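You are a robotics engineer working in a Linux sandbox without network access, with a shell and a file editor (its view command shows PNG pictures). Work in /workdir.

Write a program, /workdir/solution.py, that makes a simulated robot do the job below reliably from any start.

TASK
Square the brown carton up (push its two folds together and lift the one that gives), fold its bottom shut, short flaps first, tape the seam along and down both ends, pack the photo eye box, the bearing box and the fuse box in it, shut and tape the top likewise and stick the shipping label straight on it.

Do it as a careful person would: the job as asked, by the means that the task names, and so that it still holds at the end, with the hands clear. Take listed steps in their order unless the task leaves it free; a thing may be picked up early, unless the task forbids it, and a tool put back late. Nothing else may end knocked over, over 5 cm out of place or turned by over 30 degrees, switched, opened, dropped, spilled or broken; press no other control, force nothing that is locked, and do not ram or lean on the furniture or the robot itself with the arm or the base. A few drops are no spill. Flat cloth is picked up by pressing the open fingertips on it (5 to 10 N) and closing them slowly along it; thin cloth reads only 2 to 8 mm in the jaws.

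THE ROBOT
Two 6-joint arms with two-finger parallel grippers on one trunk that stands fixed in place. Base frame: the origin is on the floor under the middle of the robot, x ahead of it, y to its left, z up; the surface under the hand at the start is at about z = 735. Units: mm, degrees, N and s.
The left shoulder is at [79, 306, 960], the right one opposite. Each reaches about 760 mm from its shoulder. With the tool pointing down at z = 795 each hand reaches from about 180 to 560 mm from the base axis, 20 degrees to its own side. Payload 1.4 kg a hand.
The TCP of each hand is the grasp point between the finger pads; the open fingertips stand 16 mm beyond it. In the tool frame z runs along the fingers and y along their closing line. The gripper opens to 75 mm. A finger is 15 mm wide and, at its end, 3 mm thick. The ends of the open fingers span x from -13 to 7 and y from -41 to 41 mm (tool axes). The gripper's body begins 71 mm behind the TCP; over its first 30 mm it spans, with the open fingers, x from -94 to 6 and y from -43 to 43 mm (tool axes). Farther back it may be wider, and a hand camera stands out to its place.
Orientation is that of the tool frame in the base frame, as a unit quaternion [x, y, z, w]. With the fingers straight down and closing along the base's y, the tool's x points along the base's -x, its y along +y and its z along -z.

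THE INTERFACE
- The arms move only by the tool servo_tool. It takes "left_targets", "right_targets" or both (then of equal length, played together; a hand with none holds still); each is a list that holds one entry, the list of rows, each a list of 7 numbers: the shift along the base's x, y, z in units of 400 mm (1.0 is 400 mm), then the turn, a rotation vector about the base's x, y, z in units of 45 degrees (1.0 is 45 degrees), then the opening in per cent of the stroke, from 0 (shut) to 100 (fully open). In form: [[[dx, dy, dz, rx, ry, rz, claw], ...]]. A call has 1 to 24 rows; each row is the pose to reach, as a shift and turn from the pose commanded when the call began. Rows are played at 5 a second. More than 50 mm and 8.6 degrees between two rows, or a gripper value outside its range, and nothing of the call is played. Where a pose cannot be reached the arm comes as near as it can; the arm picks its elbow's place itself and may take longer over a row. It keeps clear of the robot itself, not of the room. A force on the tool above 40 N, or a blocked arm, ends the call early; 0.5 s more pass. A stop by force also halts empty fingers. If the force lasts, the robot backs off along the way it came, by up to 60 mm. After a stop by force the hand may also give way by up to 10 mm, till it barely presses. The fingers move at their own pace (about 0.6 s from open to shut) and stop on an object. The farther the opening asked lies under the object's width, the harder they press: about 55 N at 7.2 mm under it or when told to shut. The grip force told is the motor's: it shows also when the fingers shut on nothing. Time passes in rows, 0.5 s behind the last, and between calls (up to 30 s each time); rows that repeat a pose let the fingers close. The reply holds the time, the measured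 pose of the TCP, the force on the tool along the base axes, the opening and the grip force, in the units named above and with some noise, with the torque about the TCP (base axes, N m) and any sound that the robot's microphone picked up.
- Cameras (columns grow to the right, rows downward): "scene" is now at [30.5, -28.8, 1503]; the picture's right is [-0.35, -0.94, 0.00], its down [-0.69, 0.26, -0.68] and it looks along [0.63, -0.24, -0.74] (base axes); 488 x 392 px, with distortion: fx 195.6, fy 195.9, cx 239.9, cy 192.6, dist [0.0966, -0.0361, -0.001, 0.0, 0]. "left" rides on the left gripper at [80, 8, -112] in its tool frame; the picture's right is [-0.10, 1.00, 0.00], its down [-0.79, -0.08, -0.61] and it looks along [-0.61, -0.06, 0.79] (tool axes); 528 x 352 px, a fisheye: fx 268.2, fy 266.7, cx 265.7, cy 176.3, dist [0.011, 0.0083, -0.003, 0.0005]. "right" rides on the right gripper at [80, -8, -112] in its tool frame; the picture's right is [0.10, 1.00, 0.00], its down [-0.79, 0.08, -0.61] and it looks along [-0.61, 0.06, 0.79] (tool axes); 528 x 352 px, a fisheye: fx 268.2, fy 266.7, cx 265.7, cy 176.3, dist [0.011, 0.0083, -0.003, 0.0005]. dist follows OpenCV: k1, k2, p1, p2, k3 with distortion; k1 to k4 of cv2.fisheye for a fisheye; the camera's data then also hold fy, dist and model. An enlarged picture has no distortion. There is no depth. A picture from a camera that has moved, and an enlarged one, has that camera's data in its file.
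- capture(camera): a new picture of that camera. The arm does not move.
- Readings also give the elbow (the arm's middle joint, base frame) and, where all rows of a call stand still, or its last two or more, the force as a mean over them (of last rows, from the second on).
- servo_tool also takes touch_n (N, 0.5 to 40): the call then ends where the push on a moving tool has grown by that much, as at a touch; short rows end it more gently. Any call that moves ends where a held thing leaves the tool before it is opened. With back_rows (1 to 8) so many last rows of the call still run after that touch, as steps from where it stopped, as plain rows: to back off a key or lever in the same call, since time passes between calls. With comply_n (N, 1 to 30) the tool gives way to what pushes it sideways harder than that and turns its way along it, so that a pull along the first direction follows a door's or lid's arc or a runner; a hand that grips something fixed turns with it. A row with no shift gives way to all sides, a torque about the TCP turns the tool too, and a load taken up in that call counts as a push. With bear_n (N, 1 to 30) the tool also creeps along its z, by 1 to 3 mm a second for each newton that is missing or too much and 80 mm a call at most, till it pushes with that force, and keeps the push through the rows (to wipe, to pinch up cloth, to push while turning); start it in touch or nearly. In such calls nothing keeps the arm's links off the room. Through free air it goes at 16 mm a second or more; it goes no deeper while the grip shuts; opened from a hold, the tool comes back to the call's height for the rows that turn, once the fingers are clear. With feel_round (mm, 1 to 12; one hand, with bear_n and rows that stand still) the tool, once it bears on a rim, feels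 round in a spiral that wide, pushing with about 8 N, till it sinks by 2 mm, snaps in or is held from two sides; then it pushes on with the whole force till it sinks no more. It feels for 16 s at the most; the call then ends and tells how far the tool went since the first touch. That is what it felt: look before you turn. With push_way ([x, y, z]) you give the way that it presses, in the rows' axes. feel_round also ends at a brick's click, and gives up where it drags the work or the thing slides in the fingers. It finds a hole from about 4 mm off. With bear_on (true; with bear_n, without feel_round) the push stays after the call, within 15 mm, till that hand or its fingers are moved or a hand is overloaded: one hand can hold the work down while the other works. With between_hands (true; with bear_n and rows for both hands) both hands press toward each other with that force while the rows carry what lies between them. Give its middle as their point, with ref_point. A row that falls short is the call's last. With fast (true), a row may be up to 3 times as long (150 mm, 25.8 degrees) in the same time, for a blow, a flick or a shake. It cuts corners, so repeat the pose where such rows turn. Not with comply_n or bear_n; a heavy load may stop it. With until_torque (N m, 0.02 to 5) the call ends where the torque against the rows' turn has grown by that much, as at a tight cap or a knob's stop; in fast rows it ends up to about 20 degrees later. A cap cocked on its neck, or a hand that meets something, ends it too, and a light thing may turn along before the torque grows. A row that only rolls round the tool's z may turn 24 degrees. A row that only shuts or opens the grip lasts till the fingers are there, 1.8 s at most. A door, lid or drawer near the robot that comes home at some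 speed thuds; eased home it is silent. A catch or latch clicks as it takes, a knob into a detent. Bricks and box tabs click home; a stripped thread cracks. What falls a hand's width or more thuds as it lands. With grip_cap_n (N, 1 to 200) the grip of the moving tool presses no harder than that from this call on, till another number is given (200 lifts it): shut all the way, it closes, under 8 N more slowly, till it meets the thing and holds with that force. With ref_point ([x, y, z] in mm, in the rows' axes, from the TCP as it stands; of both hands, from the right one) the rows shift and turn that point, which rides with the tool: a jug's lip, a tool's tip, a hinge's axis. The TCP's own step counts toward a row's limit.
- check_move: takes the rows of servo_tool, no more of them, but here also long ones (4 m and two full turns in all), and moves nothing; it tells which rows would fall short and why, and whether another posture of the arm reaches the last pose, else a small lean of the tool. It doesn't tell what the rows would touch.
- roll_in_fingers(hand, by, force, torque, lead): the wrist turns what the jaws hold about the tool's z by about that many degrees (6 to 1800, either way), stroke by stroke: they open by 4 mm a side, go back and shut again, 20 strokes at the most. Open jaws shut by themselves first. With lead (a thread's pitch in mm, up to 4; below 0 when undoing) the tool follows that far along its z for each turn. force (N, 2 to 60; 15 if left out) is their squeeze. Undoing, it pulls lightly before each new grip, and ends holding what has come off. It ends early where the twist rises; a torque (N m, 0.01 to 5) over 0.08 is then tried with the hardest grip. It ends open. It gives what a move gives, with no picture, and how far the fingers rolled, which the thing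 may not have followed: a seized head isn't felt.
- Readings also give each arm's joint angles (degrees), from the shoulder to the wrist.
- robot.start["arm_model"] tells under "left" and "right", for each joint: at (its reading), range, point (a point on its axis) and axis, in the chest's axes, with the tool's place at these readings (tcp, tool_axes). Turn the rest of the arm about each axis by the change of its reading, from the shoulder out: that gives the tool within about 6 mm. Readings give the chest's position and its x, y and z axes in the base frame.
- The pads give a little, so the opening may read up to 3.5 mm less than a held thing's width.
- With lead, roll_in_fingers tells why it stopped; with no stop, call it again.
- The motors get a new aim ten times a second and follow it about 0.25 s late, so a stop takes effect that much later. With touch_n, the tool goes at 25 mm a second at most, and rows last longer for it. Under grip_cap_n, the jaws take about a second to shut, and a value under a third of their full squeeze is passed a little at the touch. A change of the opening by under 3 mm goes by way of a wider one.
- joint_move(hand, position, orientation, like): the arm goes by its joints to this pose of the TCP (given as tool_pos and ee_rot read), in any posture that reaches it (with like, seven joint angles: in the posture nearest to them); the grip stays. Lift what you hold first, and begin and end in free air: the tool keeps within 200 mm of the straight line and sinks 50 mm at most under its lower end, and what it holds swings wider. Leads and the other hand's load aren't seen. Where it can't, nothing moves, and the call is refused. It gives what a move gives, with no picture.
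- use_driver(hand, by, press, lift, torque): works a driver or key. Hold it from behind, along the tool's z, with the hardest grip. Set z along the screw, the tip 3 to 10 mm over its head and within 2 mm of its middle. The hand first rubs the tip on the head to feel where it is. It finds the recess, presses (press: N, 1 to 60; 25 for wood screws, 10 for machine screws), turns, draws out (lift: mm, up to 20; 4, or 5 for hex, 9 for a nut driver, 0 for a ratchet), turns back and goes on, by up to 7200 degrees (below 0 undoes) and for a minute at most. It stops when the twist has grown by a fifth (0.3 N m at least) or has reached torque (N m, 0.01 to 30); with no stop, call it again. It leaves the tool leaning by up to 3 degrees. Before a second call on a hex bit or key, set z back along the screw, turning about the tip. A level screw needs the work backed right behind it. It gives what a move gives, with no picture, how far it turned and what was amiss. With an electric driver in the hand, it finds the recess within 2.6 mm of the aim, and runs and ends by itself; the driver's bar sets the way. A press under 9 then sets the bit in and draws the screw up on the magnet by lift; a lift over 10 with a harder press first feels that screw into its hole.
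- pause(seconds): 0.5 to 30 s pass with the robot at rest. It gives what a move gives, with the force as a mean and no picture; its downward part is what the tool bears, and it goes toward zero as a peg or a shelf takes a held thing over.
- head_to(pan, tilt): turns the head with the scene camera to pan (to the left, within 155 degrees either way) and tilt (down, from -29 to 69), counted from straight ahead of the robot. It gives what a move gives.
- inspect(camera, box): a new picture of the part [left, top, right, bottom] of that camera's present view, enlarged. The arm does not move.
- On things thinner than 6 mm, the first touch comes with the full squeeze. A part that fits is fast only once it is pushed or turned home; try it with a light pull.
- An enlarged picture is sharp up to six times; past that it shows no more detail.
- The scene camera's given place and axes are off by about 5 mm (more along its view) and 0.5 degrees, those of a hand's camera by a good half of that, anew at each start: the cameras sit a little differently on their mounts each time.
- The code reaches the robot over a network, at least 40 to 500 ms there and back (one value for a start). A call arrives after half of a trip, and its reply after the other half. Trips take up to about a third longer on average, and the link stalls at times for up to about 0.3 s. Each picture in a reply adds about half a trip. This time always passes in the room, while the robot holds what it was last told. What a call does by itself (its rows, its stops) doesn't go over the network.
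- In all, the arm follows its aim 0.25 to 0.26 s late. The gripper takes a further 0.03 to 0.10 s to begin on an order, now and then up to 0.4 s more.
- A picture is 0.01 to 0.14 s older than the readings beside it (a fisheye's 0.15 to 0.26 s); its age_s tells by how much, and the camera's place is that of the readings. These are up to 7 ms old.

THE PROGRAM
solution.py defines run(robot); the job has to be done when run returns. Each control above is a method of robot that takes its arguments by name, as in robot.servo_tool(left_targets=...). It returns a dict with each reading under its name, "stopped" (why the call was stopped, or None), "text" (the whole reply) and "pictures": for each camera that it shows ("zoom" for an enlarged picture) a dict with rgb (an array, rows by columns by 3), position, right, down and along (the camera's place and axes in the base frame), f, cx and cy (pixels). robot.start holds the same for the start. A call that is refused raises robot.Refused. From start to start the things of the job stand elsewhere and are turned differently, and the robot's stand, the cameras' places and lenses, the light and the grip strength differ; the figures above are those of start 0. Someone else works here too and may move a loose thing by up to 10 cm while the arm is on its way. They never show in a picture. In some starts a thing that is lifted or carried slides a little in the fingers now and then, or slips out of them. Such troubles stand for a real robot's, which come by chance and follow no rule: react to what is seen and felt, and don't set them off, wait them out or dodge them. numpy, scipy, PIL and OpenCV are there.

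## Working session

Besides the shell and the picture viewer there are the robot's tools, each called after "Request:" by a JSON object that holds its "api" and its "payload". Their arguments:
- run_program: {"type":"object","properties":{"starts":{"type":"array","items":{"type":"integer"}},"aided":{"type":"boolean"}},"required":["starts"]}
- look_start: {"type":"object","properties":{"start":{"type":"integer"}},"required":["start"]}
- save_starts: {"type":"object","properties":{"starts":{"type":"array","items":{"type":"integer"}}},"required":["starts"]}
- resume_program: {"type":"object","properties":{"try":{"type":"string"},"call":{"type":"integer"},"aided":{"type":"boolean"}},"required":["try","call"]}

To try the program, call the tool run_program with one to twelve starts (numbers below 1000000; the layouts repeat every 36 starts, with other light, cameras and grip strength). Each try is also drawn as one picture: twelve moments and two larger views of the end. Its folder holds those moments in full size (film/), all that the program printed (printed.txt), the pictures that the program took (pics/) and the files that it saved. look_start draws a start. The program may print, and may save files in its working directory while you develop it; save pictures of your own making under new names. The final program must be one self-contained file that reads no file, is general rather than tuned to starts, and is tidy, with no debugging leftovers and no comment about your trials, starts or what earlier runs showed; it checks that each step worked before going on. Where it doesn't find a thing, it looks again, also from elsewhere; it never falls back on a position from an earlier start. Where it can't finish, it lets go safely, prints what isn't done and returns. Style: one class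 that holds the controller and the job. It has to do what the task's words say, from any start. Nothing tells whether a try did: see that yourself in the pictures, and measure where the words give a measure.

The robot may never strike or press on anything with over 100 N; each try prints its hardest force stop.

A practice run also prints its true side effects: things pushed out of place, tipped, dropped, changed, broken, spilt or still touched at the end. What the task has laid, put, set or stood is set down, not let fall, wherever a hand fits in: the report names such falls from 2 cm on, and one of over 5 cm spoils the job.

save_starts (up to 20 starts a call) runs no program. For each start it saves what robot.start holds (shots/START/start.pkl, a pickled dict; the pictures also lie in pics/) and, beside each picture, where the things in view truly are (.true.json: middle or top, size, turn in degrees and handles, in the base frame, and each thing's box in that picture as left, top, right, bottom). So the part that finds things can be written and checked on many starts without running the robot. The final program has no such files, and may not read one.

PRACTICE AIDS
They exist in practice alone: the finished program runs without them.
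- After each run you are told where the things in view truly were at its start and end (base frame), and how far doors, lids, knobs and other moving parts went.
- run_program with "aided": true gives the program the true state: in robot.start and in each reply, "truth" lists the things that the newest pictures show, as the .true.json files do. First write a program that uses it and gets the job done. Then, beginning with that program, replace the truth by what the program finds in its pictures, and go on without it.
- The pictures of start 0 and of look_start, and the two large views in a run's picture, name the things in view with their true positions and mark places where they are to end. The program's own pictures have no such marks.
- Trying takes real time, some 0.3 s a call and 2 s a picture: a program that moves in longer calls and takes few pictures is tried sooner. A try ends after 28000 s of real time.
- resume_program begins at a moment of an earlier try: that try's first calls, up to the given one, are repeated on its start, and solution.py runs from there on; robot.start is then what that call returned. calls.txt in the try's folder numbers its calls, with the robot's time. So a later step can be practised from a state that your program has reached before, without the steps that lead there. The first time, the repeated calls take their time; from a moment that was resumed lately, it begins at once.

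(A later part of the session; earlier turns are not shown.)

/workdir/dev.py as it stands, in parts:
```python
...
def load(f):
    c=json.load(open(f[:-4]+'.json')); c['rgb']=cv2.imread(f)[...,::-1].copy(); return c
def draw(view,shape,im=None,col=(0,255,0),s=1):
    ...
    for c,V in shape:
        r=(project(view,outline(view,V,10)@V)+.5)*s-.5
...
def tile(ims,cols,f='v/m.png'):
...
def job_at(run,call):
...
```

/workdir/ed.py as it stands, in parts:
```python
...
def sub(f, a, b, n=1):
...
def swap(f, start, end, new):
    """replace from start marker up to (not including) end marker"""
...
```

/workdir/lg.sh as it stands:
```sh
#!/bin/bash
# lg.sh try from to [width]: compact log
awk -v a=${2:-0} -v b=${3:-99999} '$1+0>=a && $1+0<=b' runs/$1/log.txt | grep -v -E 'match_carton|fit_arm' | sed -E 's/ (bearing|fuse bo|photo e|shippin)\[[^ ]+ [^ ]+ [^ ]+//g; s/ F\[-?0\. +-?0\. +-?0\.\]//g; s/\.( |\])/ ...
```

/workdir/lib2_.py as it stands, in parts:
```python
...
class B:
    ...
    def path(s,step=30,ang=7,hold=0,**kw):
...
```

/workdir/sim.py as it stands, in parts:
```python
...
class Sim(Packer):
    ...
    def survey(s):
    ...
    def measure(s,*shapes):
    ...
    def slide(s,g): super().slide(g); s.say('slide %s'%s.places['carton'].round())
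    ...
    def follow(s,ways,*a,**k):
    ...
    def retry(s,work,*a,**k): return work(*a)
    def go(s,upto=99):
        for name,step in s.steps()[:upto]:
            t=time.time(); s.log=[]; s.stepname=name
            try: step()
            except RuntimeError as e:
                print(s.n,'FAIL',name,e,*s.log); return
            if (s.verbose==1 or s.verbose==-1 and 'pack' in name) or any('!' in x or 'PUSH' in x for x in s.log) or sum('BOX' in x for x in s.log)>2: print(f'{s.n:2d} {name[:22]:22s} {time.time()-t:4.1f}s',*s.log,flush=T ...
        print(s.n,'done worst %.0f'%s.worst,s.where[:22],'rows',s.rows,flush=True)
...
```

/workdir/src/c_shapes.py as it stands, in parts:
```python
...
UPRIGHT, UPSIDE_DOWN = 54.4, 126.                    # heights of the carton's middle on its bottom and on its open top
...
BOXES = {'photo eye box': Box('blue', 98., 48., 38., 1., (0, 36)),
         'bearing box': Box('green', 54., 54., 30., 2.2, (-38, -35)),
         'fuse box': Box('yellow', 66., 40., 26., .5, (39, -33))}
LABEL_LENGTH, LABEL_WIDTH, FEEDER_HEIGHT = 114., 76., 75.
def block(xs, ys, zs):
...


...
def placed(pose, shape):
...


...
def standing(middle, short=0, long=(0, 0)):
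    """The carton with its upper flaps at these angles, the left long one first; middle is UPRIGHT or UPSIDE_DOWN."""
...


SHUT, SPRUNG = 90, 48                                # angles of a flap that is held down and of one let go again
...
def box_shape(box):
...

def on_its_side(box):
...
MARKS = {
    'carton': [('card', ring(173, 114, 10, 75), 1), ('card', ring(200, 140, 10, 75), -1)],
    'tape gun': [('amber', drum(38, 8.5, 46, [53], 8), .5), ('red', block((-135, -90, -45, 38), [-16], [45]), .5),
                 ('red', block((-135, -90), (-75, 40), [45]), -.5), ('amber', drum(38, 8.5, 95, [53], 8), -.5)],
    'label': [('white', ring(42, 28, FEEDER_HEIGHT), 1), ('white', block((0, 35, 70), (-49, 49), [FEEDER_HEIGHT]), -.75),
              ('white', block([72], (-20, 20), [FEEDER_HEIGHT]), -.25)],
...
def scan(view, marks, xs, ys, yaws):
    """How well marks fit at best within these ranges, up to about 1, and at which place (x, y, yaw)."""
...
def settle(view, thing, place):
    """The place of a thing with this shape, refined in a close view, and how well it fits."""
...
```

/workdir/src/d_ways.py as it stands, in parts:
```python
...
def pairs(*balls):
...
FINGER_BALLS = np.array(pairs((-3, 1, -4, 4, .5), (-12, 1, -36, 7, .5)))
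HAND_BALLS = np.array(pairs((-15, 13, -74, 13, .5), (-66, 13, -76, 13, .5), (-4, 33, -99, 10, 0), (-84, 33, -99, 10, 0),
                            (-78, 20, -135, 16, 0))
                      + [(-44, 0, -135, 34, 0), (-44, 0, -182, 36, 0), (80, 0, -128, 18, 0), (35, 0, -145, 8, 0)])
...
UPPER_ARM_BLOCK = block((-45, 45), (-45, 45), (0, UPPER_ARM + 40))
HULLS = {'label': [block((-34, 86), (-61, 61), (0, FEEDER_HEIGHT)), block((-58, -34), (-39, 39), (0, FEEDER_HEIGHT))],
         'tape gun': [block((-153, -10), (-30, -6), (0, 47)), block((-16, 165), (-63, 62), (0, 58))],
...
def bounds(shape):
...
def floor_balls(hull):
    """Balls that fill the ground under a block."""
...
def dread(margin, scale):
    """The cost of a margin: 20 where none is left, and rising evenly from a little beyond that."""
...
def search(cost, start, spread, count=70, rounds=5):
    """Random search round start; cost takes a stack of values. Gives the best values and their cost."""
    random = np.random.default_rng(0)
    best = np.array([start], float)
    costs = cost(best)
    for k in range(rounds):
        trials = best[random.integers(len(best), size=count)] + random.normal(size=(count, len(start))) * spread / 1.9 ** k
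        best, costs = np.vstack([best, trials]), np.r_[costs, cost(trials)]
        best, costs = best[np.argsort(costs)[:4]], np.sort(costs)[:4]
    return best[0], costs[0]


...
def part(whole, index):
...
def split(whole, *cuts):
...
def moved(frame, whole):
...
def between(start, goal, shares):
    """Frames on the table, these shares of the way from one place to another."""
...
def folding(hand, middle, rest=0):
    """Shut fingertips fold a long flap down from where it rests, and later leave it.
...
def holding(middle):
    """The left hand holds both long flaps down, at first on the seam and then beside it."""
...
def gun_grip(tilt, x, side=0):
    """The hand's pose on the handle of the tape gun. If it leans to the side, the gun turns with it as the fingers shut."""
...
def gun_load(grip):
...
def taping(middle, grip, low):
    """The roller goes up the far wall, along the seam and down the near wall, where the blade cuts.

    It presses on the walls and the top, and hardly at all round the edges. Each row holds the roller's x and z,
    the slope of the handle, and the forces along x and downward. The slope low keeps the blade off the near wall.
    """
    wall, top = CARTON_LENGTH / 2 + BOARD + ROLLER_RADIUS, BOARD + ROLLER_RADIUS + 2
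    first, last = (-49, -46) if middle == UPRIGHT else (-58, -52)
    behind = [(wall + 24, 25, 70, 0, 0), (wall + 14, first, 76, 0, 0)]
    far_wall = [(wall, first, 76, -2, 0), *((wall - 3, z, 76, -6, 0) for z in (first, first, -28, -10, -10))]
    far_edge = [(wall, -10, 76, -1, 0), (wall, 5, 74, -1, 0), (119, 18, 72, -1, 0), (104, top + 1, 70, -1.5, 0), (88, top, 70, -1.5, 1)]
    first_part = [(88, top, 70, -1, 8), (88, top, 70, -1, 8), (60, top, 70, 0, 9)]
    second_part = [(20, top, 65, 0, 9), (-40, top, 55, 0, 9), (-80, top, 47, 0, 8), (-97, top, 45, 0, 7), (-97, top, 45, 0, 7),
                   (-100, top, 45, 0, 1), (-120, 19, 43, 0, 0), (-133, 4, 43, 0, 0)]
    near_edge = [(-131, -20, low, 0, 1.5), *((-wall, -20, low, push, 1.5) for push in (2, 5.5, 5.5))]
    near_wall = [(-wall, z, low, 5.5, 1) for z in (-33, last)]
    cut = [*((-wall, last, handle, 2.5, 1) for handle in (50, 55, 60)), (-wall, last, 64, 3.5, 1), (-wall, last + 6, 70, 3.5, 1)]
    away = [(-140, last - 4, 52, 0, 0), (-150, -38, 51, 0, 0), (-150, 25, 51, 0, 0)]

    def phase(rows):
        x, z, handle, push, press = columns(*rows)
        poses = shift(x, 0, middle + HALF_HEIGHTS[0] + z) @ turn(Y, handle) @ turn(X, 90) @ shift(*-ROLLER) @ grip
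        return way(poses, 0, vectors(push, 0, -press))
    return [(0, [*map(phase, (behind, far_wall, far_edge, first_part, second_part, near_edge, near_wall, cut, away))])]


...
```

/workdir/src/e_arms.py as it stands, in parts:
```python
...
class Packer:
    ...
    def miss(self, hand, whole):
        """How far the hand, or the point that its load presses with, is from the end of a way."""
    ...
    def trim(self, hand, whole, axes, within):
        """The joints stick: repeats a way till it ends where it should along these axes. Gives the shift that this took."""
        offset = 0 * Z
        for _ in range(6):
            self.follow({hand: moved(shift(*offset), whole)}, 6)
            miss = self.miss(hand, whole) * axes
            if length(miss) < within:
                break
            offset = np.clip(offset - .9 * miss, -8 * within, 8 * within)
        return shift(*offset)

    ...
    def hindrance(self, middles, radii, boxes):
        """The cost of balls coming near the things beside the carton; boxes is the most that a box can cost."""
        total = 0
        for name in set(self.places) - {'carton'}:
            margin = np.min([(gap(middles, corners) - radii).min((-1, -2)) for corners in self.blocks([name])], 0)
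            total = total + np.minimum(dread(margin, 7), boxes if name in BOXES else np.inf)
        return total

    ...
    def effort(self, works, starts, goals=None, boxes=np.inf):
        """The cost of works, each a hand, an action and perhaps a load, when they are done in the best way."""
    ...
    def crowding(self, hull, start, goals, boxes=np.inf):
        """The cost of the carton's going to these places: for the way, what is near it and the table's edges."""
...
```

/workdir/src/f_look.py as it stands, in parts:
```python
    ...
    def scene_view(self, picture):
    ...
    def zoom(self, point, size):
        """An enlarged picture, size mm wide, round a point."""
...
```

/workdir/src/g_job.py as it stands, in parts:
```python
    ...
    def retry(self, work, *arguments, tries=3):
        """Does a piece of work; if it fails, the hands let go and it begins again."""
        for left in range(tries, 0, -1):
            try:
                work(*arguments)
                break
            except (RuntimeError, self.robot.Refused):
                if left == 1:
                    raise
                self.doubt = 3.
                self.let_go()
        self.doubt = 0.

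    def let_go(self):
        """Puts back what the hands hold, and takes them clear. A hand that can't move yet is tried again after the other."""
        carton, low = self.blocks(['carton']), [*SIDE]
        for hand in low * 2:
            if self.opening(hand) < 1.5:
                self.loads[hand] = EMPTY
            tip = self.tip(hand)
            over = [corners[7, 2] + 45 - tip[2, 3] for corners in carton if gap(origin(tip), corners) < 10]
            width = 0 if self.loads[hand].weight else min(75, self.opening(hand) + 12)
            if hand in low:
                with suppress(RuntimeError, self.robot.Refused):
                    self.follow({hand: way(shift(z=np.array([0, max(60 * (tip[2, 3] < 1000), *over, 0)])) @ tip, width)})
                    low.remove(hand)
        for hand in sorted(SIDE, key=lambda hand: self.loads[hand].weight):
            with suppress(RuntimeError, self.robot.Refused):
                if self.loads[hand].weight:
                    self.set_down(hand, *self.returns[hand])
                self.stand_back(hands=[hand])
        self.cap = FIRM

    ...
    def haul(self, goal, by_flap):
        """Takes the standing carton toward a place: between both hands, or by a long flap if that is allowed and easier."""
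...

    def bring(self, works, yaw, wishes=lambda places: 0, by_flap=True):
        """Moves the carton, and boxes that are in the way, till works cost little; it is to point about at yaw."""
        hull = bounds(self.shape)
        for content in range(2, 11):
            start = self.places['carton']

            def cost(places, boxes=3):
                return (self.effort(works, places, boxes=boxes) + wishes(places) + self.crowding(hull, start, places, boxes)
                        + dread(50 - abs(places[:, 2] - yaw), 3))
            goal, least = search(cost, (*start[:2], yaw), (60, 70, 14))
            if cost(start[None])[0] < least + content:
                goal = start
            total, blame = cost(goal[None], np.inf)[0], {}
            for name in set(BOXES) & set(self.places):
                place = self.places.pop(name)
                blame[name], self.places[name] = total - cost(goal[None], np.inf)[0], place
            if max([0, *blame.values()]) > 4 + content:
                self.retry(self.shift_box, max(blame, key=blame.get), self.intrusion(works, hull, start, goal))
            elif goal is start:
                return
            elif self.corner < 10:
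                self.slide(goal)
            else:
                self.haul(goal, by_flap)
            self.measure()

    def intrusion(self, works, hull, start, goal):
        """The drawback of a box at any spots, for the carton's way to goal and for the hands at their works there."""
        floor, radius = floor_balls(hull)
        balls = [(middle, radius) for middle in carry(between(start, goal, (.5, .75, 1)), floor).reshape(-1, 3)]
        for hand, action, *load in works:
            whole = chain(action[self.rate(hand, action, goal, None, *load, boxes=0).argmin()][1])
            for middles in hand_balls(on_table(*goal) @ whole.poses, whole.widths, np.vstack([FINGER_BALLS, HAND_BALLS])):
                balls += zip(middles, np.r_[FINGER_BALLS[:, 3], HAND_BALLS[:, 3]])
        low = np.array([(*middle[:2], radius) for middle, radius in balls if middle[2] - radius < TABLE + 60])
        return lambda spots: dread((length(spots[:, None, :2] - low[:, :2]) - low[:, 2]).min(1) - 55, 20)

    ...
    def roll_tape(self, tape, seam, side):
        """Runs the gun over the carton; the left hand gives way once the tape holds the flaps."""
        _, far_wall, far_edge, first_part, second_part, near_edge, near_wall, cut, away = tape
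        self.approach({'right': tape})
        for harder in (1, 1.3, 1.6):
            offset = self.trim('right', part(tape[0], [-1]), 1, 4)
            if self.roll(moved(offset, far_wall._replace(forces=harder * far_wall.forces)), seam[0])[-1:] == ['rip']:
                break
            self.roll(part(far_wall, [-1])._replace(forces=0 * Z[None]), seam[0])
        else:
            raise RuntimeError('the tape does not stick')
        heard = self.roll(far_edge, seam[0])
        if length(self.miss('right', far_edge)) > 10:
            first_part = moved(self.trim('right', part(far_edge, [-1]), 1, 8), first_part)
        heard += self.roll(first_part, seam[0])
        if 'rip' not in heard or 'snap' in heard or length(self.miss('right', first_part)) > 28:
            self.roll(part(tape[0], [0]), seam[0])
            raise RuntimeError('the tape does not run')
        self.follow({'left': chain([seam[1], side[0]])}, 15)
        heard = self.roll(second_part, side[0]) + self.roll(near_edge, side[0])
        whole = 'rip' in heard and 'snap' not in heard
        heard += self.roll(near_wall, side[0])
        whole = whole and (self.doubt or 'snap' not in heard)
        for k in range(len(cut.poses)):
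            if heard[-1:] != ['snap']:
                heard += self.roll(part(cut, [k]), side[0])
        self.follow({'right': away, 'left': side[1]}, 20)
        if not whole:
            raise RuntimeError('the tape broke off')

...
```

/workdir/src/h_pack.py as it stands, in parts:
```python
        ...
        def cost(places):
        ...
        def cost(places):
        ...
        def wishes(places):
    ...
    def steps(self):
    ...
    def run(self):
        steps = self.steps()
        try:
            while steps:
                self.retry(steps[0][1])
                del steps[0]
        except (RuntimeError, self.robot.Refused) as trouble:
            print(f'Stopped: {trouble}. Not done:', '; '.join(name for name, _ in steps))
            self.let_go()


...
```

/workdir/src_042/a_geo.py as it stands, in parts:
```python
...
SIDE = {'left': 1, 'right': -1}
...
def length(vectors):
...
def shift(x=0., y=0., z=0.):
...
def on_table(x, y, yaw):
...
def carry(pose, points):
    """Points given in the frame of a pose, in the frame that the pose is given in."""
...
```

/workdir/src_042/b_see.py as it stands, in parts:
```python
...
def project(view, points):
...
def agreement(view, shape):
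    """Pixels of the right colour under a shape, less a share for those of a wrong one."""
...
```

View /workdir/v/m.png

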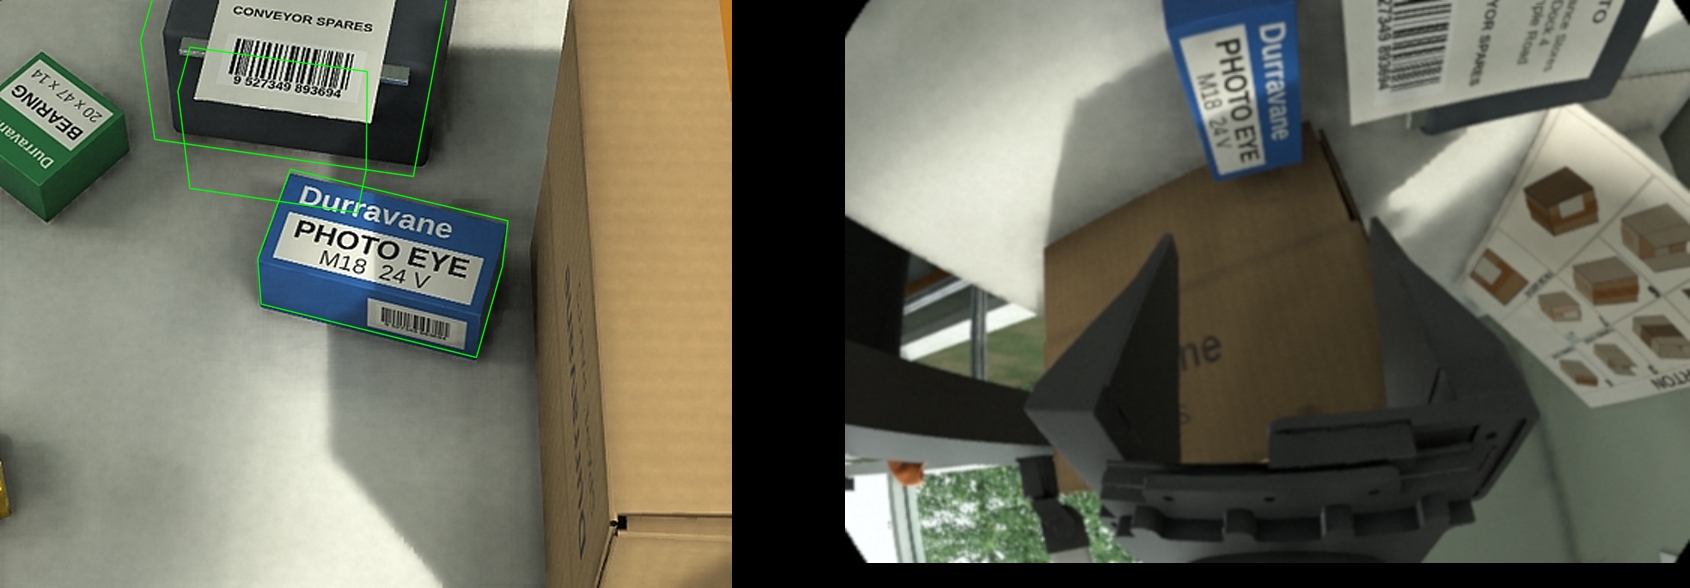

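```bash
cd /workdir && cat > /tmp/e5.py <<'EOF'
import sys; sys.path.insert(0,'/workdir')
from ed import *
sub('d',"(119, 18, 72, -1, 0), (104, top + 1, 70, -1.5, 0), (88, top, 70, -1.5, 1)]","(119, 18, 72, -.5, 0), (104, top + 1, 70, -.5, 0), (88, top, 70, -.5, .7)]")
sub('d',"[(88, top, 70, -1, 8), (88, top, 70, -1, 8),","[(88, top, 70, -.5, 8), (88, top, 70, -.5, 8),")
sub('d',"near_edge = [(-131, -20, low, 0, 1.5), *((-wall, -20, low, push, 1.5) for push in (2, 5.5, 5.5))]","near_edge = [(-129, -18, low, 0, .4), *((-wall, -18, low, push, .4) for push in (2, 5.5, 5.5))]")
sub('d',"(-133, 4, 43, 0, 0)]","(-131, 4, 43, 0, 0)]")
sub('g',"        if length(self.miss('right', far_edge)) > 10:\n","        if self.miss('right', far_edge) @ (X - Z) > 9:\n")
sub('g',"part(tape[0], [-1]), 1, 4)","part(tape[0], [-1]), 1, 6)")
sub('e',"        for _ in range(6):\n            self.follow({hand: moved(shift(*offset), whole)}, 6)","        for gain in (.9, .8, .7, .6, .5, .4):\n            self.follow({hand: moved(shift(*offset), whole)}, 6)")
sub('e',"offset - .9 * miss","offset - gain * miss")
sub('d',"HAND_BALLS = np.array(pairs((-15, 13, -74, 13, .5), (-66, 13, -76, 13, .5), (-4, 33, -99, 10, 0), (-84, 33, -99, 10, 0),\n                            (-78, 20, -135, 16, 0))",
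"HAND_BALLS = np.array(pairs((-15, 13, -74, 13, .5), (-66, 13, -76, 13, .5), (-3, 17, -72, 9, .5), (-4, 33, -99, 10, 0),\n                            (-84, 33, -99, 10, 0), (-78, 20, -135, 16, 0))")
sub('d',"[block((-34, 86), (-61, 61), (0, FEEDER_HEIGHT)), block((-58, -34), (-39, 39), (0, FEEDER_HEIGHT))]","[block((-34, 86), (-61, 61), (0, FEEDER_HEIGHT + 4)), block((-58, -34), (-39, 39), (0, FEEDER_HEIGHT + 4))]")
sub('e',"np.minimum(dread(margin, 7), boxes if","np.minimum(dread(margin - 1.5 * self.doubt, 7), boxes if")
swap('g',"        for left in range(tries, 0, -1):","    def let_go",'''        before = self.doubt
        try:
            for left in range(tries, 0, -1):
                try:
                    return work(*arguments)
                except (RuntimeError, self.robot.Refused):
                    self.doubt = 3.
                    self.let_go()
                    if left == 1:
                        raise
        finally:
            self.doubt = before

''')
sub('g',"""                self.retry(self.shift_box, max(blame, key=blame.get), self.intrusion(works, hull, start, goal))
""","""                with suppress(RuntimeError, self.robot.Refused):
                    self.retry(self.shift_box, max(blame, key=blame.get), self.intrusion(works, hull, start, goal), tries=2)
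""")
sub('h',"""            print(f'Stopped: {trouble}. Not done:', '; '.join(name for name, _ in steps))
            self.let_go()
""","""            print(f'Stopped: {trouble}. Not done:', '; '.join(name for name, _ in steps))
""")
sub('h',"self.retry(steps[0][1])","self.retry(steps[0][1], tries=4)")
EOF
python /tmp/e5.py; ls runs/042_start27/state*; ls runs/042_start27/pics | tail -32 | grep png | tr '\n' ' '; ./lg.sh 042_start27 300 330 150; (python sim.py "[8,16]" 0 > /tmp/s1.txt 2>&1 &); python sim.py "[1,32]" 0; sleep 3; cat /tmp/s1.txt
```

```text
runs/042_start27/state_0.pkl
runs/042_start27/state_102.pkl
runs/042_start27/state_12.pkl
runs/042_start27/state_121.pkl
runs/042_start27/state_145.pkl
runs/042_start27/state_157.pkl
runs/042_start27/state_168.pkl
runs/042_start27/state_233.pkl
runs/042_start27/state_243.pkl
runs/042_start27/state_251.pkl
runs/042_start27/state_260.pkl
runs/042_start27/state_278.pkl
runs/042_start27/state_295.pkl
runs/042_start27/state_313.pkl
runs/042_start27/state_371.pkl
runs/042_start27/state_70.pkl
450_zoom.png 451_zoom.png 452_zoom.png 454_scene.png 455_zoom.png 456_zoom.png 457_zoom.png 459_scene.png 460_zoom.png 461_zoom.png 462_zoom.png 465_left.png 466_right.png 468_zoom.png 473_zoom.png 474_scene.png  301 756 68 r [344 69 825] e[1 -1 3] w62
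 303 757 68 confirm: [-7.8 2.8 0.3]
 304 759 68 r [337 72 745] e[0 0 3] w62
 305 762 68 r [337 72 745] e[-0 -1 2] w40
 306 764 68 r [337 72 825] e[1 -1 -2] w40
 307 768 68 STOP servo_tool stopped in row 13 (right hand): the held thing left the tool; the commanded pose is now th [5, 0, 0, 100, 60, 90, 0] [59, 
 307 768 68 heard thud
 309 769 68 let_go RuntimeError: stopped in row 13 (right hand): the held thing left the tool; the commanded pose is now the measured one
 310 771 68 l [368 283 1048] e[0 1 0] w74
 311 773 68 r [396 81 1064] e[-0 -0 -0] w12
 313 779 68 ==== 12 pack the fuse box
 314 779 69 measure: 0 [303 -130.5 2.7] Bw=92 bbf=90 brown c[302, -63, 787]y2t90 ltf=3 lw=88 rbf=90 rw=88
 317 789 69 r [303 -131 965] e[1 -1 1] w0
 319 790 69 seen_inside: False
1 done worst 7 square the carton up rows 1349
32 make room               0.8s BOX photo [ 380.  157. -324.] BOX beari [499. 174.   7.] BOX fuse  [440.  91.  86.]
32 done worst 7 square the carton up rows 1576
8 done worst 11 fold the long flaps an rows 1371
```

```bash
cd /workdir && cat > t5.py <<'EOF'
from dev import *
R='042_start27'
j=job_at(R,371)
calls=[l.split() for l in open(f'runs/{R}/calls.txt')]
pics=sorted(glob.glob(f'runs/{R}/pics/*zoom.png'))
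ins=[int(c[0]) for c in calls if 'inspect' in c]
ims=[]
box=BOXES['fuse box']
for c,p in zip(ins,pics):
    if 320<=c<=345:
        v=j.scene_view(load(p))
        sc,pl=scan(v,MARKS['fuse box'],(150,1000),(-850,j.left),range(0,180,6))
        o=f'{c} f{v["f"]:.0f} scan {sc:.2f} {np.round(pl)}'
        if v['f']>600:
            for b in (box,on_its_side(box)):
                q,sh=settle(v,box_shape(b),(513,85,pl[2]) if sc<.2 else pl); o+=f' | {q.round()} {sh:.2f} {agreement(v,placed(on_table(*q),box_shape(b))):.0f}'
            ims.append(draw(v,placed(on_table(*q),box_shape(b))))
        print(o)
tile(ims[:3],3)
# upright boxes
for R in sorted(glob.glob('runs/042_start*')):
    R=R[5:]; sts=sorted(int(f.split('_')[-1][:-4]) for f in glob.glob(f'runs/{R}/state_*.pkl'))
    if len(sts)<3: continue
    j=job_at(R,sts[1]); o=R
    for p in sorted(glob.glob(f'runs/{R}/pics/*zoom.png'))[2:10]:
        v=j.scene_view(load(p))
        for n,box in BOXES.items():
            px=project(v,np.array([*j.places[n][:2],750.]))
            if v['f']>800 and length(px-[244,196])<40:
                o+=f' | {n[:4]}'
                for b in (box,on_its_side(box)):
                    q,sh=settle(v,box_shape(b),j.places[n]); o+=f' {sh:.2f}/{agreement(v,placed(on_table(*q),box_shape(b))):.0f}'
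    print(o)
EOF
python t5.py; cat /tmp/s1.txt
```

```text
325 f550 scan 0.54 [498.  86. 150.]
326 f538 scan 0.13 [ 302. -174.   96.]
327 f1340 scan 0.63 [514.  90. 174.] | [511.  99. 192.] 0.17 1493 | [508.  96. 176.] 0.58 2077
330 f562 scan 0.56 [502.  86. 150.]
331 f537 scan 0.17 [ 338. -174.  102.]
332 f1378 scan 0.60 [502.  86. 150.] | [515. 103. 196.] 0.18 1815 | [511.  98. 176.] 0.54 2734
335 f546 scan 0.51 [514. 102.   0.]
336 f543 scan 0.15 [ 302. -150.  132.]
337 f1354 scan 0.61 [514. 102.   0.] | [509.  96.  11.] 0.18 1408 | [506.  95.  -4.] 0.56 1985
343 f1337 scan 0.61 [514. 102.   0.] | [508.  95.  10.] 0.19 1401 | [506.  94.  -4.] 0.55 1962
345 f1354 scan 0.61 [514. 102.   0.] | [509.  96.  11.] 0.18 1417 | [505.  94.  -4.] 0.50 2005
042_start11 | bear 0.98/2279 0.23/1389 | phot 0.99/3221 0.48/2409 | fuse 0.96/2519 0.16/1990
042_start12 | phot 1.00/4845 0.27/4186 | bear 0.98/2522 0.32/1830 | fuse 1.00/2696 0.36/2329
042_start16 | phot 1.00/3887 0.51/3469 | bear 0.99/2325 0.52/2056 | fuse 0.90/2153 0.46/1611
042_start19 | bear 0.95/2565 0.82/2442 | fuse 1.00/2574 0.58/2355 | phot 1.00/4023 0.49/3142
042_start25 | fuse 0.98/2601 0.42/1959 | bear 1.00/1797 0.44/896 | phot 1.00/3123 0.63/2557
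042_start27 | bear 0.83/2001 0.26/1489 | fuse 0.90/2160 0.43/1314 | phot 1.00/3916 0.29/3054
042_start28 | bear 1.00/3731 0.16/2658 | phot 1.00/3959 0.39/3446 | fuse 1.00/3460 0.49/3150
042_start3 | fuse 0.93/2535 0.64/2419 | phot 1.00/3086 0.63/2540 | bear 0.98/2171 0.15/1212
042_start30 | phot 0.92/3577 0.44/2705 | bear 0.95/2494 0.11/1448 | fuse 1.00/1963 0.36/1633
042_start34 | phot 1.00/4601 0.68/4210 | fuse 1.00/1924 0.56/1712 | bear 1.00/2842 0.17/1632
042_start4 | phot 1.00/4481 0.28/3789 | bear 0.87/2502 0.46/2272 | fuse 0.90/2983 0.33/2473
042_start8 | bear 1.00/3450 0.17/2598 | phot 1.00/3372 0.50/2439 | fuse 0.88/2080 0.14/1559
8 done worst 11 fold the long flaps an rows 1371
16 fold the long flaps an  4.5s r0 drag [350.  44.  30.] l2 l2 l0 r1 r20!
16 done worst 20 fold the long flaps an rows 1617
```

View /workdir/v/m.png

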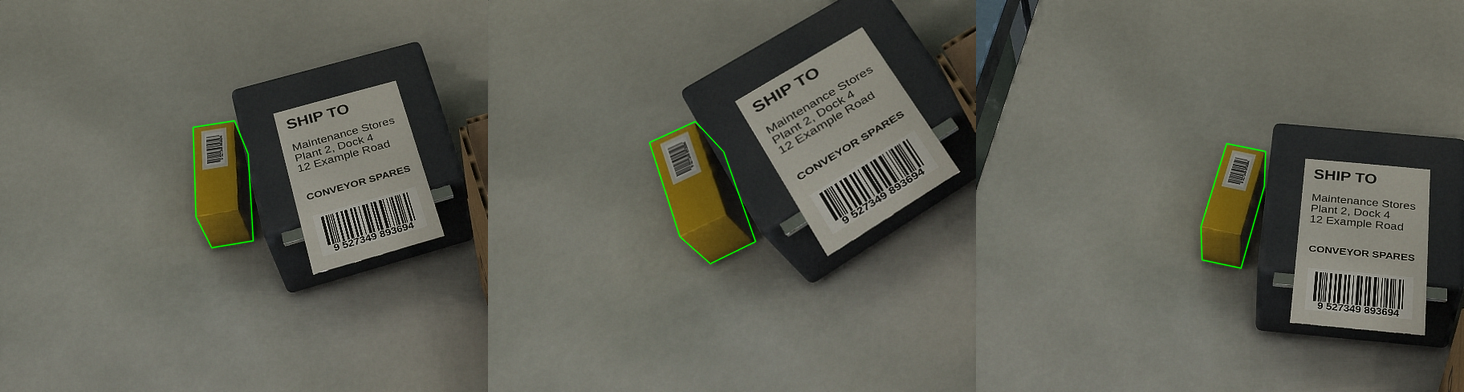

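```bash
cd /workdir && cat > /tmp/e6.py <<'EOF'
import sys; sys.path.insert(0,'/workdir')
from ed import *
sub('d',"""Random search round start; cost takes""","""Random search round one start or several; cost takes""")
sub('d',"    best = np.array([start], float)\n    costs = cost(best)\n    for k in range(rounds):\n        trials = best[random.integers(len(best), size=count)] + random.normal(size=(count, len(start))) * spread / 1.9 ** k\n        best, costs = np.vstack([best, trials]), np.r_[costs, cost(trials)]\n        best, costs = best[np.argsort(costs)[:4]], np.sort(costs)[:4]\n",
"""    trials = np.atleast_2d(start).astype(float)
    best, costs = trials[:0], []
    for k in range(rounds + 1):
        best, costs = np.vstack([best, trials]), np.r_[costs, cost(trials)]
        best, costs = best[np.argsort(costs)[:4]], np.sort(costs)[:4]
        trials = best[random.integers(len(best), size=count)] + random.normal(size=(count, len(spread))) * spread / 1.9 ** k
""")
sub('g',"goal, least = search(cost, (*start[:2], yaw), (60, 70, 14))","""seeds = block(range(320, 501, 60), range(-240, 61, 60), (yaw - 12, yaw + 5))
            goal, least = search(cost, np.vstack([(*start[:2], yaw), seeds]), np.array((45, 50, 13)), 60, 5)""")
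EOF
python /tmp/e6.py; (python sim.py "[26,27]" 1 > /tmp/s1.txt 2>&1 &); python sim.py "[16,7]" 1 | cut -c1-200; sleep 8; cut -c1-200 /tmp/s1.txt
```

```text
16 find the things         0.0s
16 locate the hands        0.1s views 8 8
16 make room               0.8s BOX photo [302. 167.  68.] BOX beari [ 322.   70. -250.]
16 square the carton up   18.8s BOX beari [560. 160. -47.] l1 r0 slide [319. -89. -93.] l5 r4
16 stand it bottom up      2.2s l0 r0 tip [319. -89. -93.]
16 fold the short flaps o  1.3s l0 r0
16 fold the long flaps an 16.3s BOX fuse  [460. 182. -14.] l0 r1 shove113 [326. -69.  67.] r1 drag [341.   4.  24.] l0 l1 l0 r1 r9
16 lay it on end           2.9s l1 r0 tip [320. -28.  20.]
16 set it upright          1.0s l2 r0 tip [320. -28.  20.]
16 pack the photo eye box  0.5s l0 l3
16 pack the bearing box    0.4s l0 l3
16 pack the fuse box       0.5s l0 l1
16 fold the short flaps o  2.7s r0 drag [ 327.  -26. -115.] l0 r1
16 fold the long flaps an  3.9s r0 drag [371.  87.  24.] l1 l0 l0 r1 r20
16 put the tape gun back   0.0s
16 lay the label on        2.2s r1 l0
16 press the label on      0.0s l0
16 done worst 20 fold the long flaps an rows 1554
 7 find the things         0.0s
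 7 locate the hands        0.0s views 8 8
 7 make room               0.3s BOX fuse  [375. 186.  35.]
 7 square the carton up   19.4s BOX beari [318. 270.  70.] l0 r0 slide [ 375. -135.  -97.] l2 r5
 7 stand it bottom up      2.3s l0 r0 tip [ 375. -135.  -97.]
 7 fold the short flaps o  1.4s l0 r0
 7 fold the long flaps an  8.7s r1 drag [ 434. -126.    2.] l3 l1 l0 r1 r2
 7 lay it on end           3.1s l0 r0 tip [ 434. -126.    2.]
 7 set it upright          1.2s l0 r0 tip [ 434. -126.    2.]
 7 pack the photo eye box  0.8s r0 r3
 7 pack the bearing box   10.1s l1 r0 shove78 [366. -58.   2.] l0 l3
 7 pack the fuse box       0.5s l0 l1
 7 fold the short flaps o  2.3s r0 drag [ 378.  -58. -119.] l0 r0
 7 fold the long flaps an  4.2s r0 drag [401. -44.  18.] l2 l1 l0 r1 r4
 7 put the tape gun back   0.0s
 7 lay the label on        2.6s r3 l0
 7 press the label on      0.1s r0
7 done worst 5 square the carton up rows 1416
26 find the things         0.0s
26 locate the hands        0.1s views 8 8
26 make room               0.3s BOX photo [431. 181. -67.]
26 square the carton up   28.0s BOX beari [557. 173. -85.] l1 r1 slide [ 389. -255. -110.] l0 r0 slide [ 345. -197.  -94.] l10 r11
26 stand it bottom up      1.8s l0 r3 tip [ 345. -197.  -94.]
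26 fold the short flaps o  1.1s l0 r1
26 fold the long flaps an 10.6s l0 r2 shove113 [ 375. -198.   58.] r1 drag [ 447. -196.   -8.] l7 l3 l2 r1 r4
26 lay it on end           2.9s l0 r0 tip [ 336. -202.   -2.]
26 set it upright          1.5s l1 r0 tip [ 336. -202.   -2.]
26 pack the photo eye box 16.8s l1 r0 shove78 [ 313. -148.    2.] l0 l5
26 pack the bearing box    0.4s l0 l4
26 pack the fuse box       0.6s r0 r1
26 fold the short flaps o  2.7s r0 drag [ 335. -177.  -97.] l0 r0
26 fold the long flaps an  6.0s r0 drag [ 439. -261.   13.] r0 drag [ 470. -176.   -3.] l6 l3 l1 r1 r4
26 put the tape gun back   0.0s
26 lay the label on        2.5s l0 r0
26 press the label on      0.1s r0
26 done worst 11 square the carton up rows 1536
27 find the things         0.0s
27 locate the hands        0.1s views 8 8
27 make room               0.9s BOX photo [384. 171.  74.] BOX beari [ 281.  186. -278.]
27 square the carton up   28.7s BOX fuse  [504. 179. -86.] l1 r0 slide [ 365. -230. -101.] l0 r0 slide [ 330. -197.  -91.] l14 r11
27 stand it bottom up      2.3s l0 r2 tip [ 344. -184. -104.]
27 fold the short flaps o  1.4s l0 r1
```

```bash
cd /workdir && cat > t6.py <<'EOF'
from sim import *
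s=Sim(16,0); s.survey(); [s.places.pop(b) for b in BOXES]; print(s.places,s.near)
middle=UPRIGHT; s.shape=standing(middle,SHUT); seam,side=holding(middle); grip=gun_grip(21,-43)
T=[('right',taping(middle,grip,42),gun_load(grip))]
works=[(h,folding(h,middle)) for h in SIDE]+[('left',seam),('left',side)]+T
start=np.array([327,-26,65.])
for y in range(90,-271,-40):
    o=[]
    for x in (330,370,410,450,490):
        P=block([x],[y],range(-15,41,5)); e=s.effort(works,P); c=s.crowding(bounds(s.shape),start,P); c0=np.array([s.crowding(bounds(s.shape),p,p[None])[0] for p in P])
        k=(e+c0).argmin(); o.append(f'{P[k,2]:3.0f}: {e[k]:4.0f}+{c0[k]:3.0f}/{c[k]:3.0f}')
    print(y,*o,sep=' | ')
EOF
python t6.py; tail -8 /tmp/s1.txt | cut -c1-200
```

```text
{'carton': array([ 361., -275.,  -90.]), 'tape gun': array([ 390., -686.,   10.]), 'label': array([536., -25.,   0.]), 'leaflet': array([ 784., -392.,    4.])} 194.0
90 |  30:   85+  0/  6 |  25:  154+  0/  7 |  20:  205+  6/ 23 |  15:  355+ 87/ 95 |   5:  474+158/258
50 |  35:  157+  0/  6 |  25:   56+ 19/ 25 |  20:  154+240/247 |  15:  266+308/316 |   5:  377+388/397
10 |  30:   52+  1/  6 |  25:   27+153/159 |  20:  154+267/274 |  15:  227+388/396 |   5:  240+388/397
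-30 |  25:   96+  1/  6 |  25:  207+153/158 |  20:  155+267/274 |  15:  241+388/395 |   5:  157+388/396
-70 |  20:  293+  0/  7 |  25:  277+ 56/ 78 |  10:  172+270/277 |   5:  153+388/396 |   5:  160+388/397
-110 |  25:  491+  0/  7 |  10:  128+ 14/ 22 |  15:  152+222/229 |   5:  161+388/397 |   0:   85+388/397
-150 |  25:  526+  0/  7 |   0:  231+  3/ 14 |   0:  102+107/116 |   0:   33+112/290 |  -5:  159+ 93/375
-190 |  20:  544+  0/  8 | -10:  384+  0/ 11 |  -5:  196+  0/ 53 |  -5:   37+  0/142 |  -5:   26+  0/269
-230 |  10:  555+  0/  9 |   5:  523+  0/ 11 | -10:  307+  0/ 19 | -10:   64+  0/ 48 | -10:   28+  0/148
-270 |   0:  564+  0/ 10 |   0:  534+  0/ 12 | -15:  408+  0/ 21 | -15:  114+  0/ 52 | -15:   41+  0/129
27 locate the hands        0.1s views 8 8
27 make room               0.9s BOX photo [384. 171.  74.] BOX beari [ 281.  186. -278.]
27 square the carton up   28.7s BOX fuse  [504. 179. -86.] l1 r0 slide [ 365. -230. -101.] l0 r0 slide [ 330. -197.  -91.] l14 r11
27 stand it bottom up      2.3s l0 r2 tip [ 344. -184. -104.]
27 fold the short flaps o  1.4s l0 r1
27 fold the long flaps an 12.5s r1 drag [ 456. -201.   -9.] l0 r0 shove78 [ 451. -167.   -5.] l6 l2 l1 r1 r2
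27 lay it on end           2.9s l0 r0 tip [ 330. -223.   -4.]
27 set it upright          1.1s l1 r0 tip [ 330. -223.   -4.]
```

```bash
cd /workdir && cat > /tmp/e7.py <<'EOF'
import sys; sys.path.insert(0,'/workdir')
from ed import *
swap('g',"    def bring(self","    def intrusion(",'''    def passages(self, goals, boxes):
        """The first stops of the carton's two ways to these places, straight and by the near edge, and the ways' costs."""
        start, hull = self.places['carton'], bounds(self.shape)
        corners = np.where((goals[:, :1] > start[0]) == (1, 0, 0), start, goals)
        roundabout = self.crowding(hull, start, corners, boxes) + self.crowding(hull, corners, goals, boxes)
        return np.array([goals, corners]), np.array([self.crowding(hull, start, goals, boxes), roundabout])

    def bring(self, works, yaw, wishes=lambda places: 0, by_flap=True):
        """Moves the carton, and boxes that are in the way, till works cost little; it is to point about at yaw."""
        def cost(places, boxes=3):
            return (self.effort(works, places, boxes=boxes) + wishes(places) + self.passages(places, boxes)[1].min(0)
                    + dread(50 - abs(places[:, 2] - yaw), 3))
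        seeds = block(range(320, 501, 45), range(-240, 61, 60), (yaw - 13, yaw + 5))
        goal = np.array([*self.places['carton'][:2], yaw])
        for content in range(2, 12):
            start = self.places['carton']
            goal, least = search(cost, np.vstack([goal, start, seeds]), np.array((40, 45, 13)), 60, 5)
            if cost(start[None])[0] < least + content:
                goal = start
            total, blame = cost(goal[None], np.inf)[0], {}
            for name in set(BOXES) & set(self.places):
                place = self.places.pop(name)
                blame[name], self.places[name] = total - cost(goal[None], np.inf)[0], place
            stops, costs = self.passages(goal[None], 3)
            stop = stops[costs.argmin(), 0]
            if max([0, *blame.values()]) > 4 + content:
                with suppress(RuntimeError, self.robot.Refused):
                    self.retry(self.shift_box, max(blame, key=blame.get), self.intrusion(works, stop, goal), tries=2)
            elif goal is start:
                return
            elif self.corner < 10:
                self.slide(stop)
            else:
                self.haul(stop, by_flap)
            self.measure()

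''')
swap('g',"    def intrusion(self","        for hand, action, *load in works:\n            whole",'''    def intrusion(self, works, stop, goal):
        """The drawback of a box at any spots, for the carton's way by stop to goal and for the hands at their works there."""
        floor, radius = floor_balls(bounds(self.shape))
        frames = between([self.places['carton'], stop], [stop, goal], (.5, .75, 1))
        balls = [(middle, radius) for middle in carry(frames, floor).reshape(-1, 3)]
''')
sub('sim.py',"s.verbose==-1 and 'pack' in name","s.verbose==-1 and 'long' in name")
EOF
python /tmp/e7.py; (python sim.py "[26,32]" -1 > /tmp/s1.txt 2>&1 &); python sim.py "[16,27]" -1 | cut -c1-200; sleep 8; cut -c1-200 /tmp/s1.txt
```

```text
16 fold the long flaps an  9.8s r0 drag [ 360. -181.   -6.] l0 r0 shove78 [ 450. -180.   -6.] l6 l2 l1 r1 r2
16 fold the long flaps an  3.7s r0 drag [ 478. -188.   -5.] l8 l4 l1 r1 r4
16 done worst 8 fold the long flaps an rows 1483
27 fold the long flaps an 10.7s r0 drag [ 338. -174.   -5.] l0 r0 shove78 [ 448. -164.   -4.] l6 l2 l1 r1 r2
27 fold the long flaps an  6.2s r0 drag [ 324. -174.   -2.] r0 drag [ 469. -167.   -1.] l5 l3 l1 r1 r4
27 done worst 12 square the carton up rows 1603
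26 fold the long flaps an 11.2s r2 drag [ 332. -173.   -5.] l0 r0 shove78 [ 448. -173.   -5.] l6 l2 l1 r1 r2
26 fold the long flaps an  5.7s r0 drag [ 336. -177.   -3.] r0 drag [ 469. -176.   -3.] l6 l3 l1 r1 r4
26 done worst 11 square the carton up rows 1536
32 make room               1.2s BOX photo [ 380.  157. -324.] BOX beari [499. 174.   7.] BOX fuse  [440.  91.  86.]
32 fold the long flaps an  9.0s r1 drag [360. -11.  21.] l0 l1 l0 r1 r3
32 fold the long flaps an  6.0s r0 drag [ 368. -180.   -3.] l0 r0 shove78 [ 471. -179.   -3.] l7 l3 l1 r1 r4
32 done worst 7 fold the long flaps an rows 1617
```

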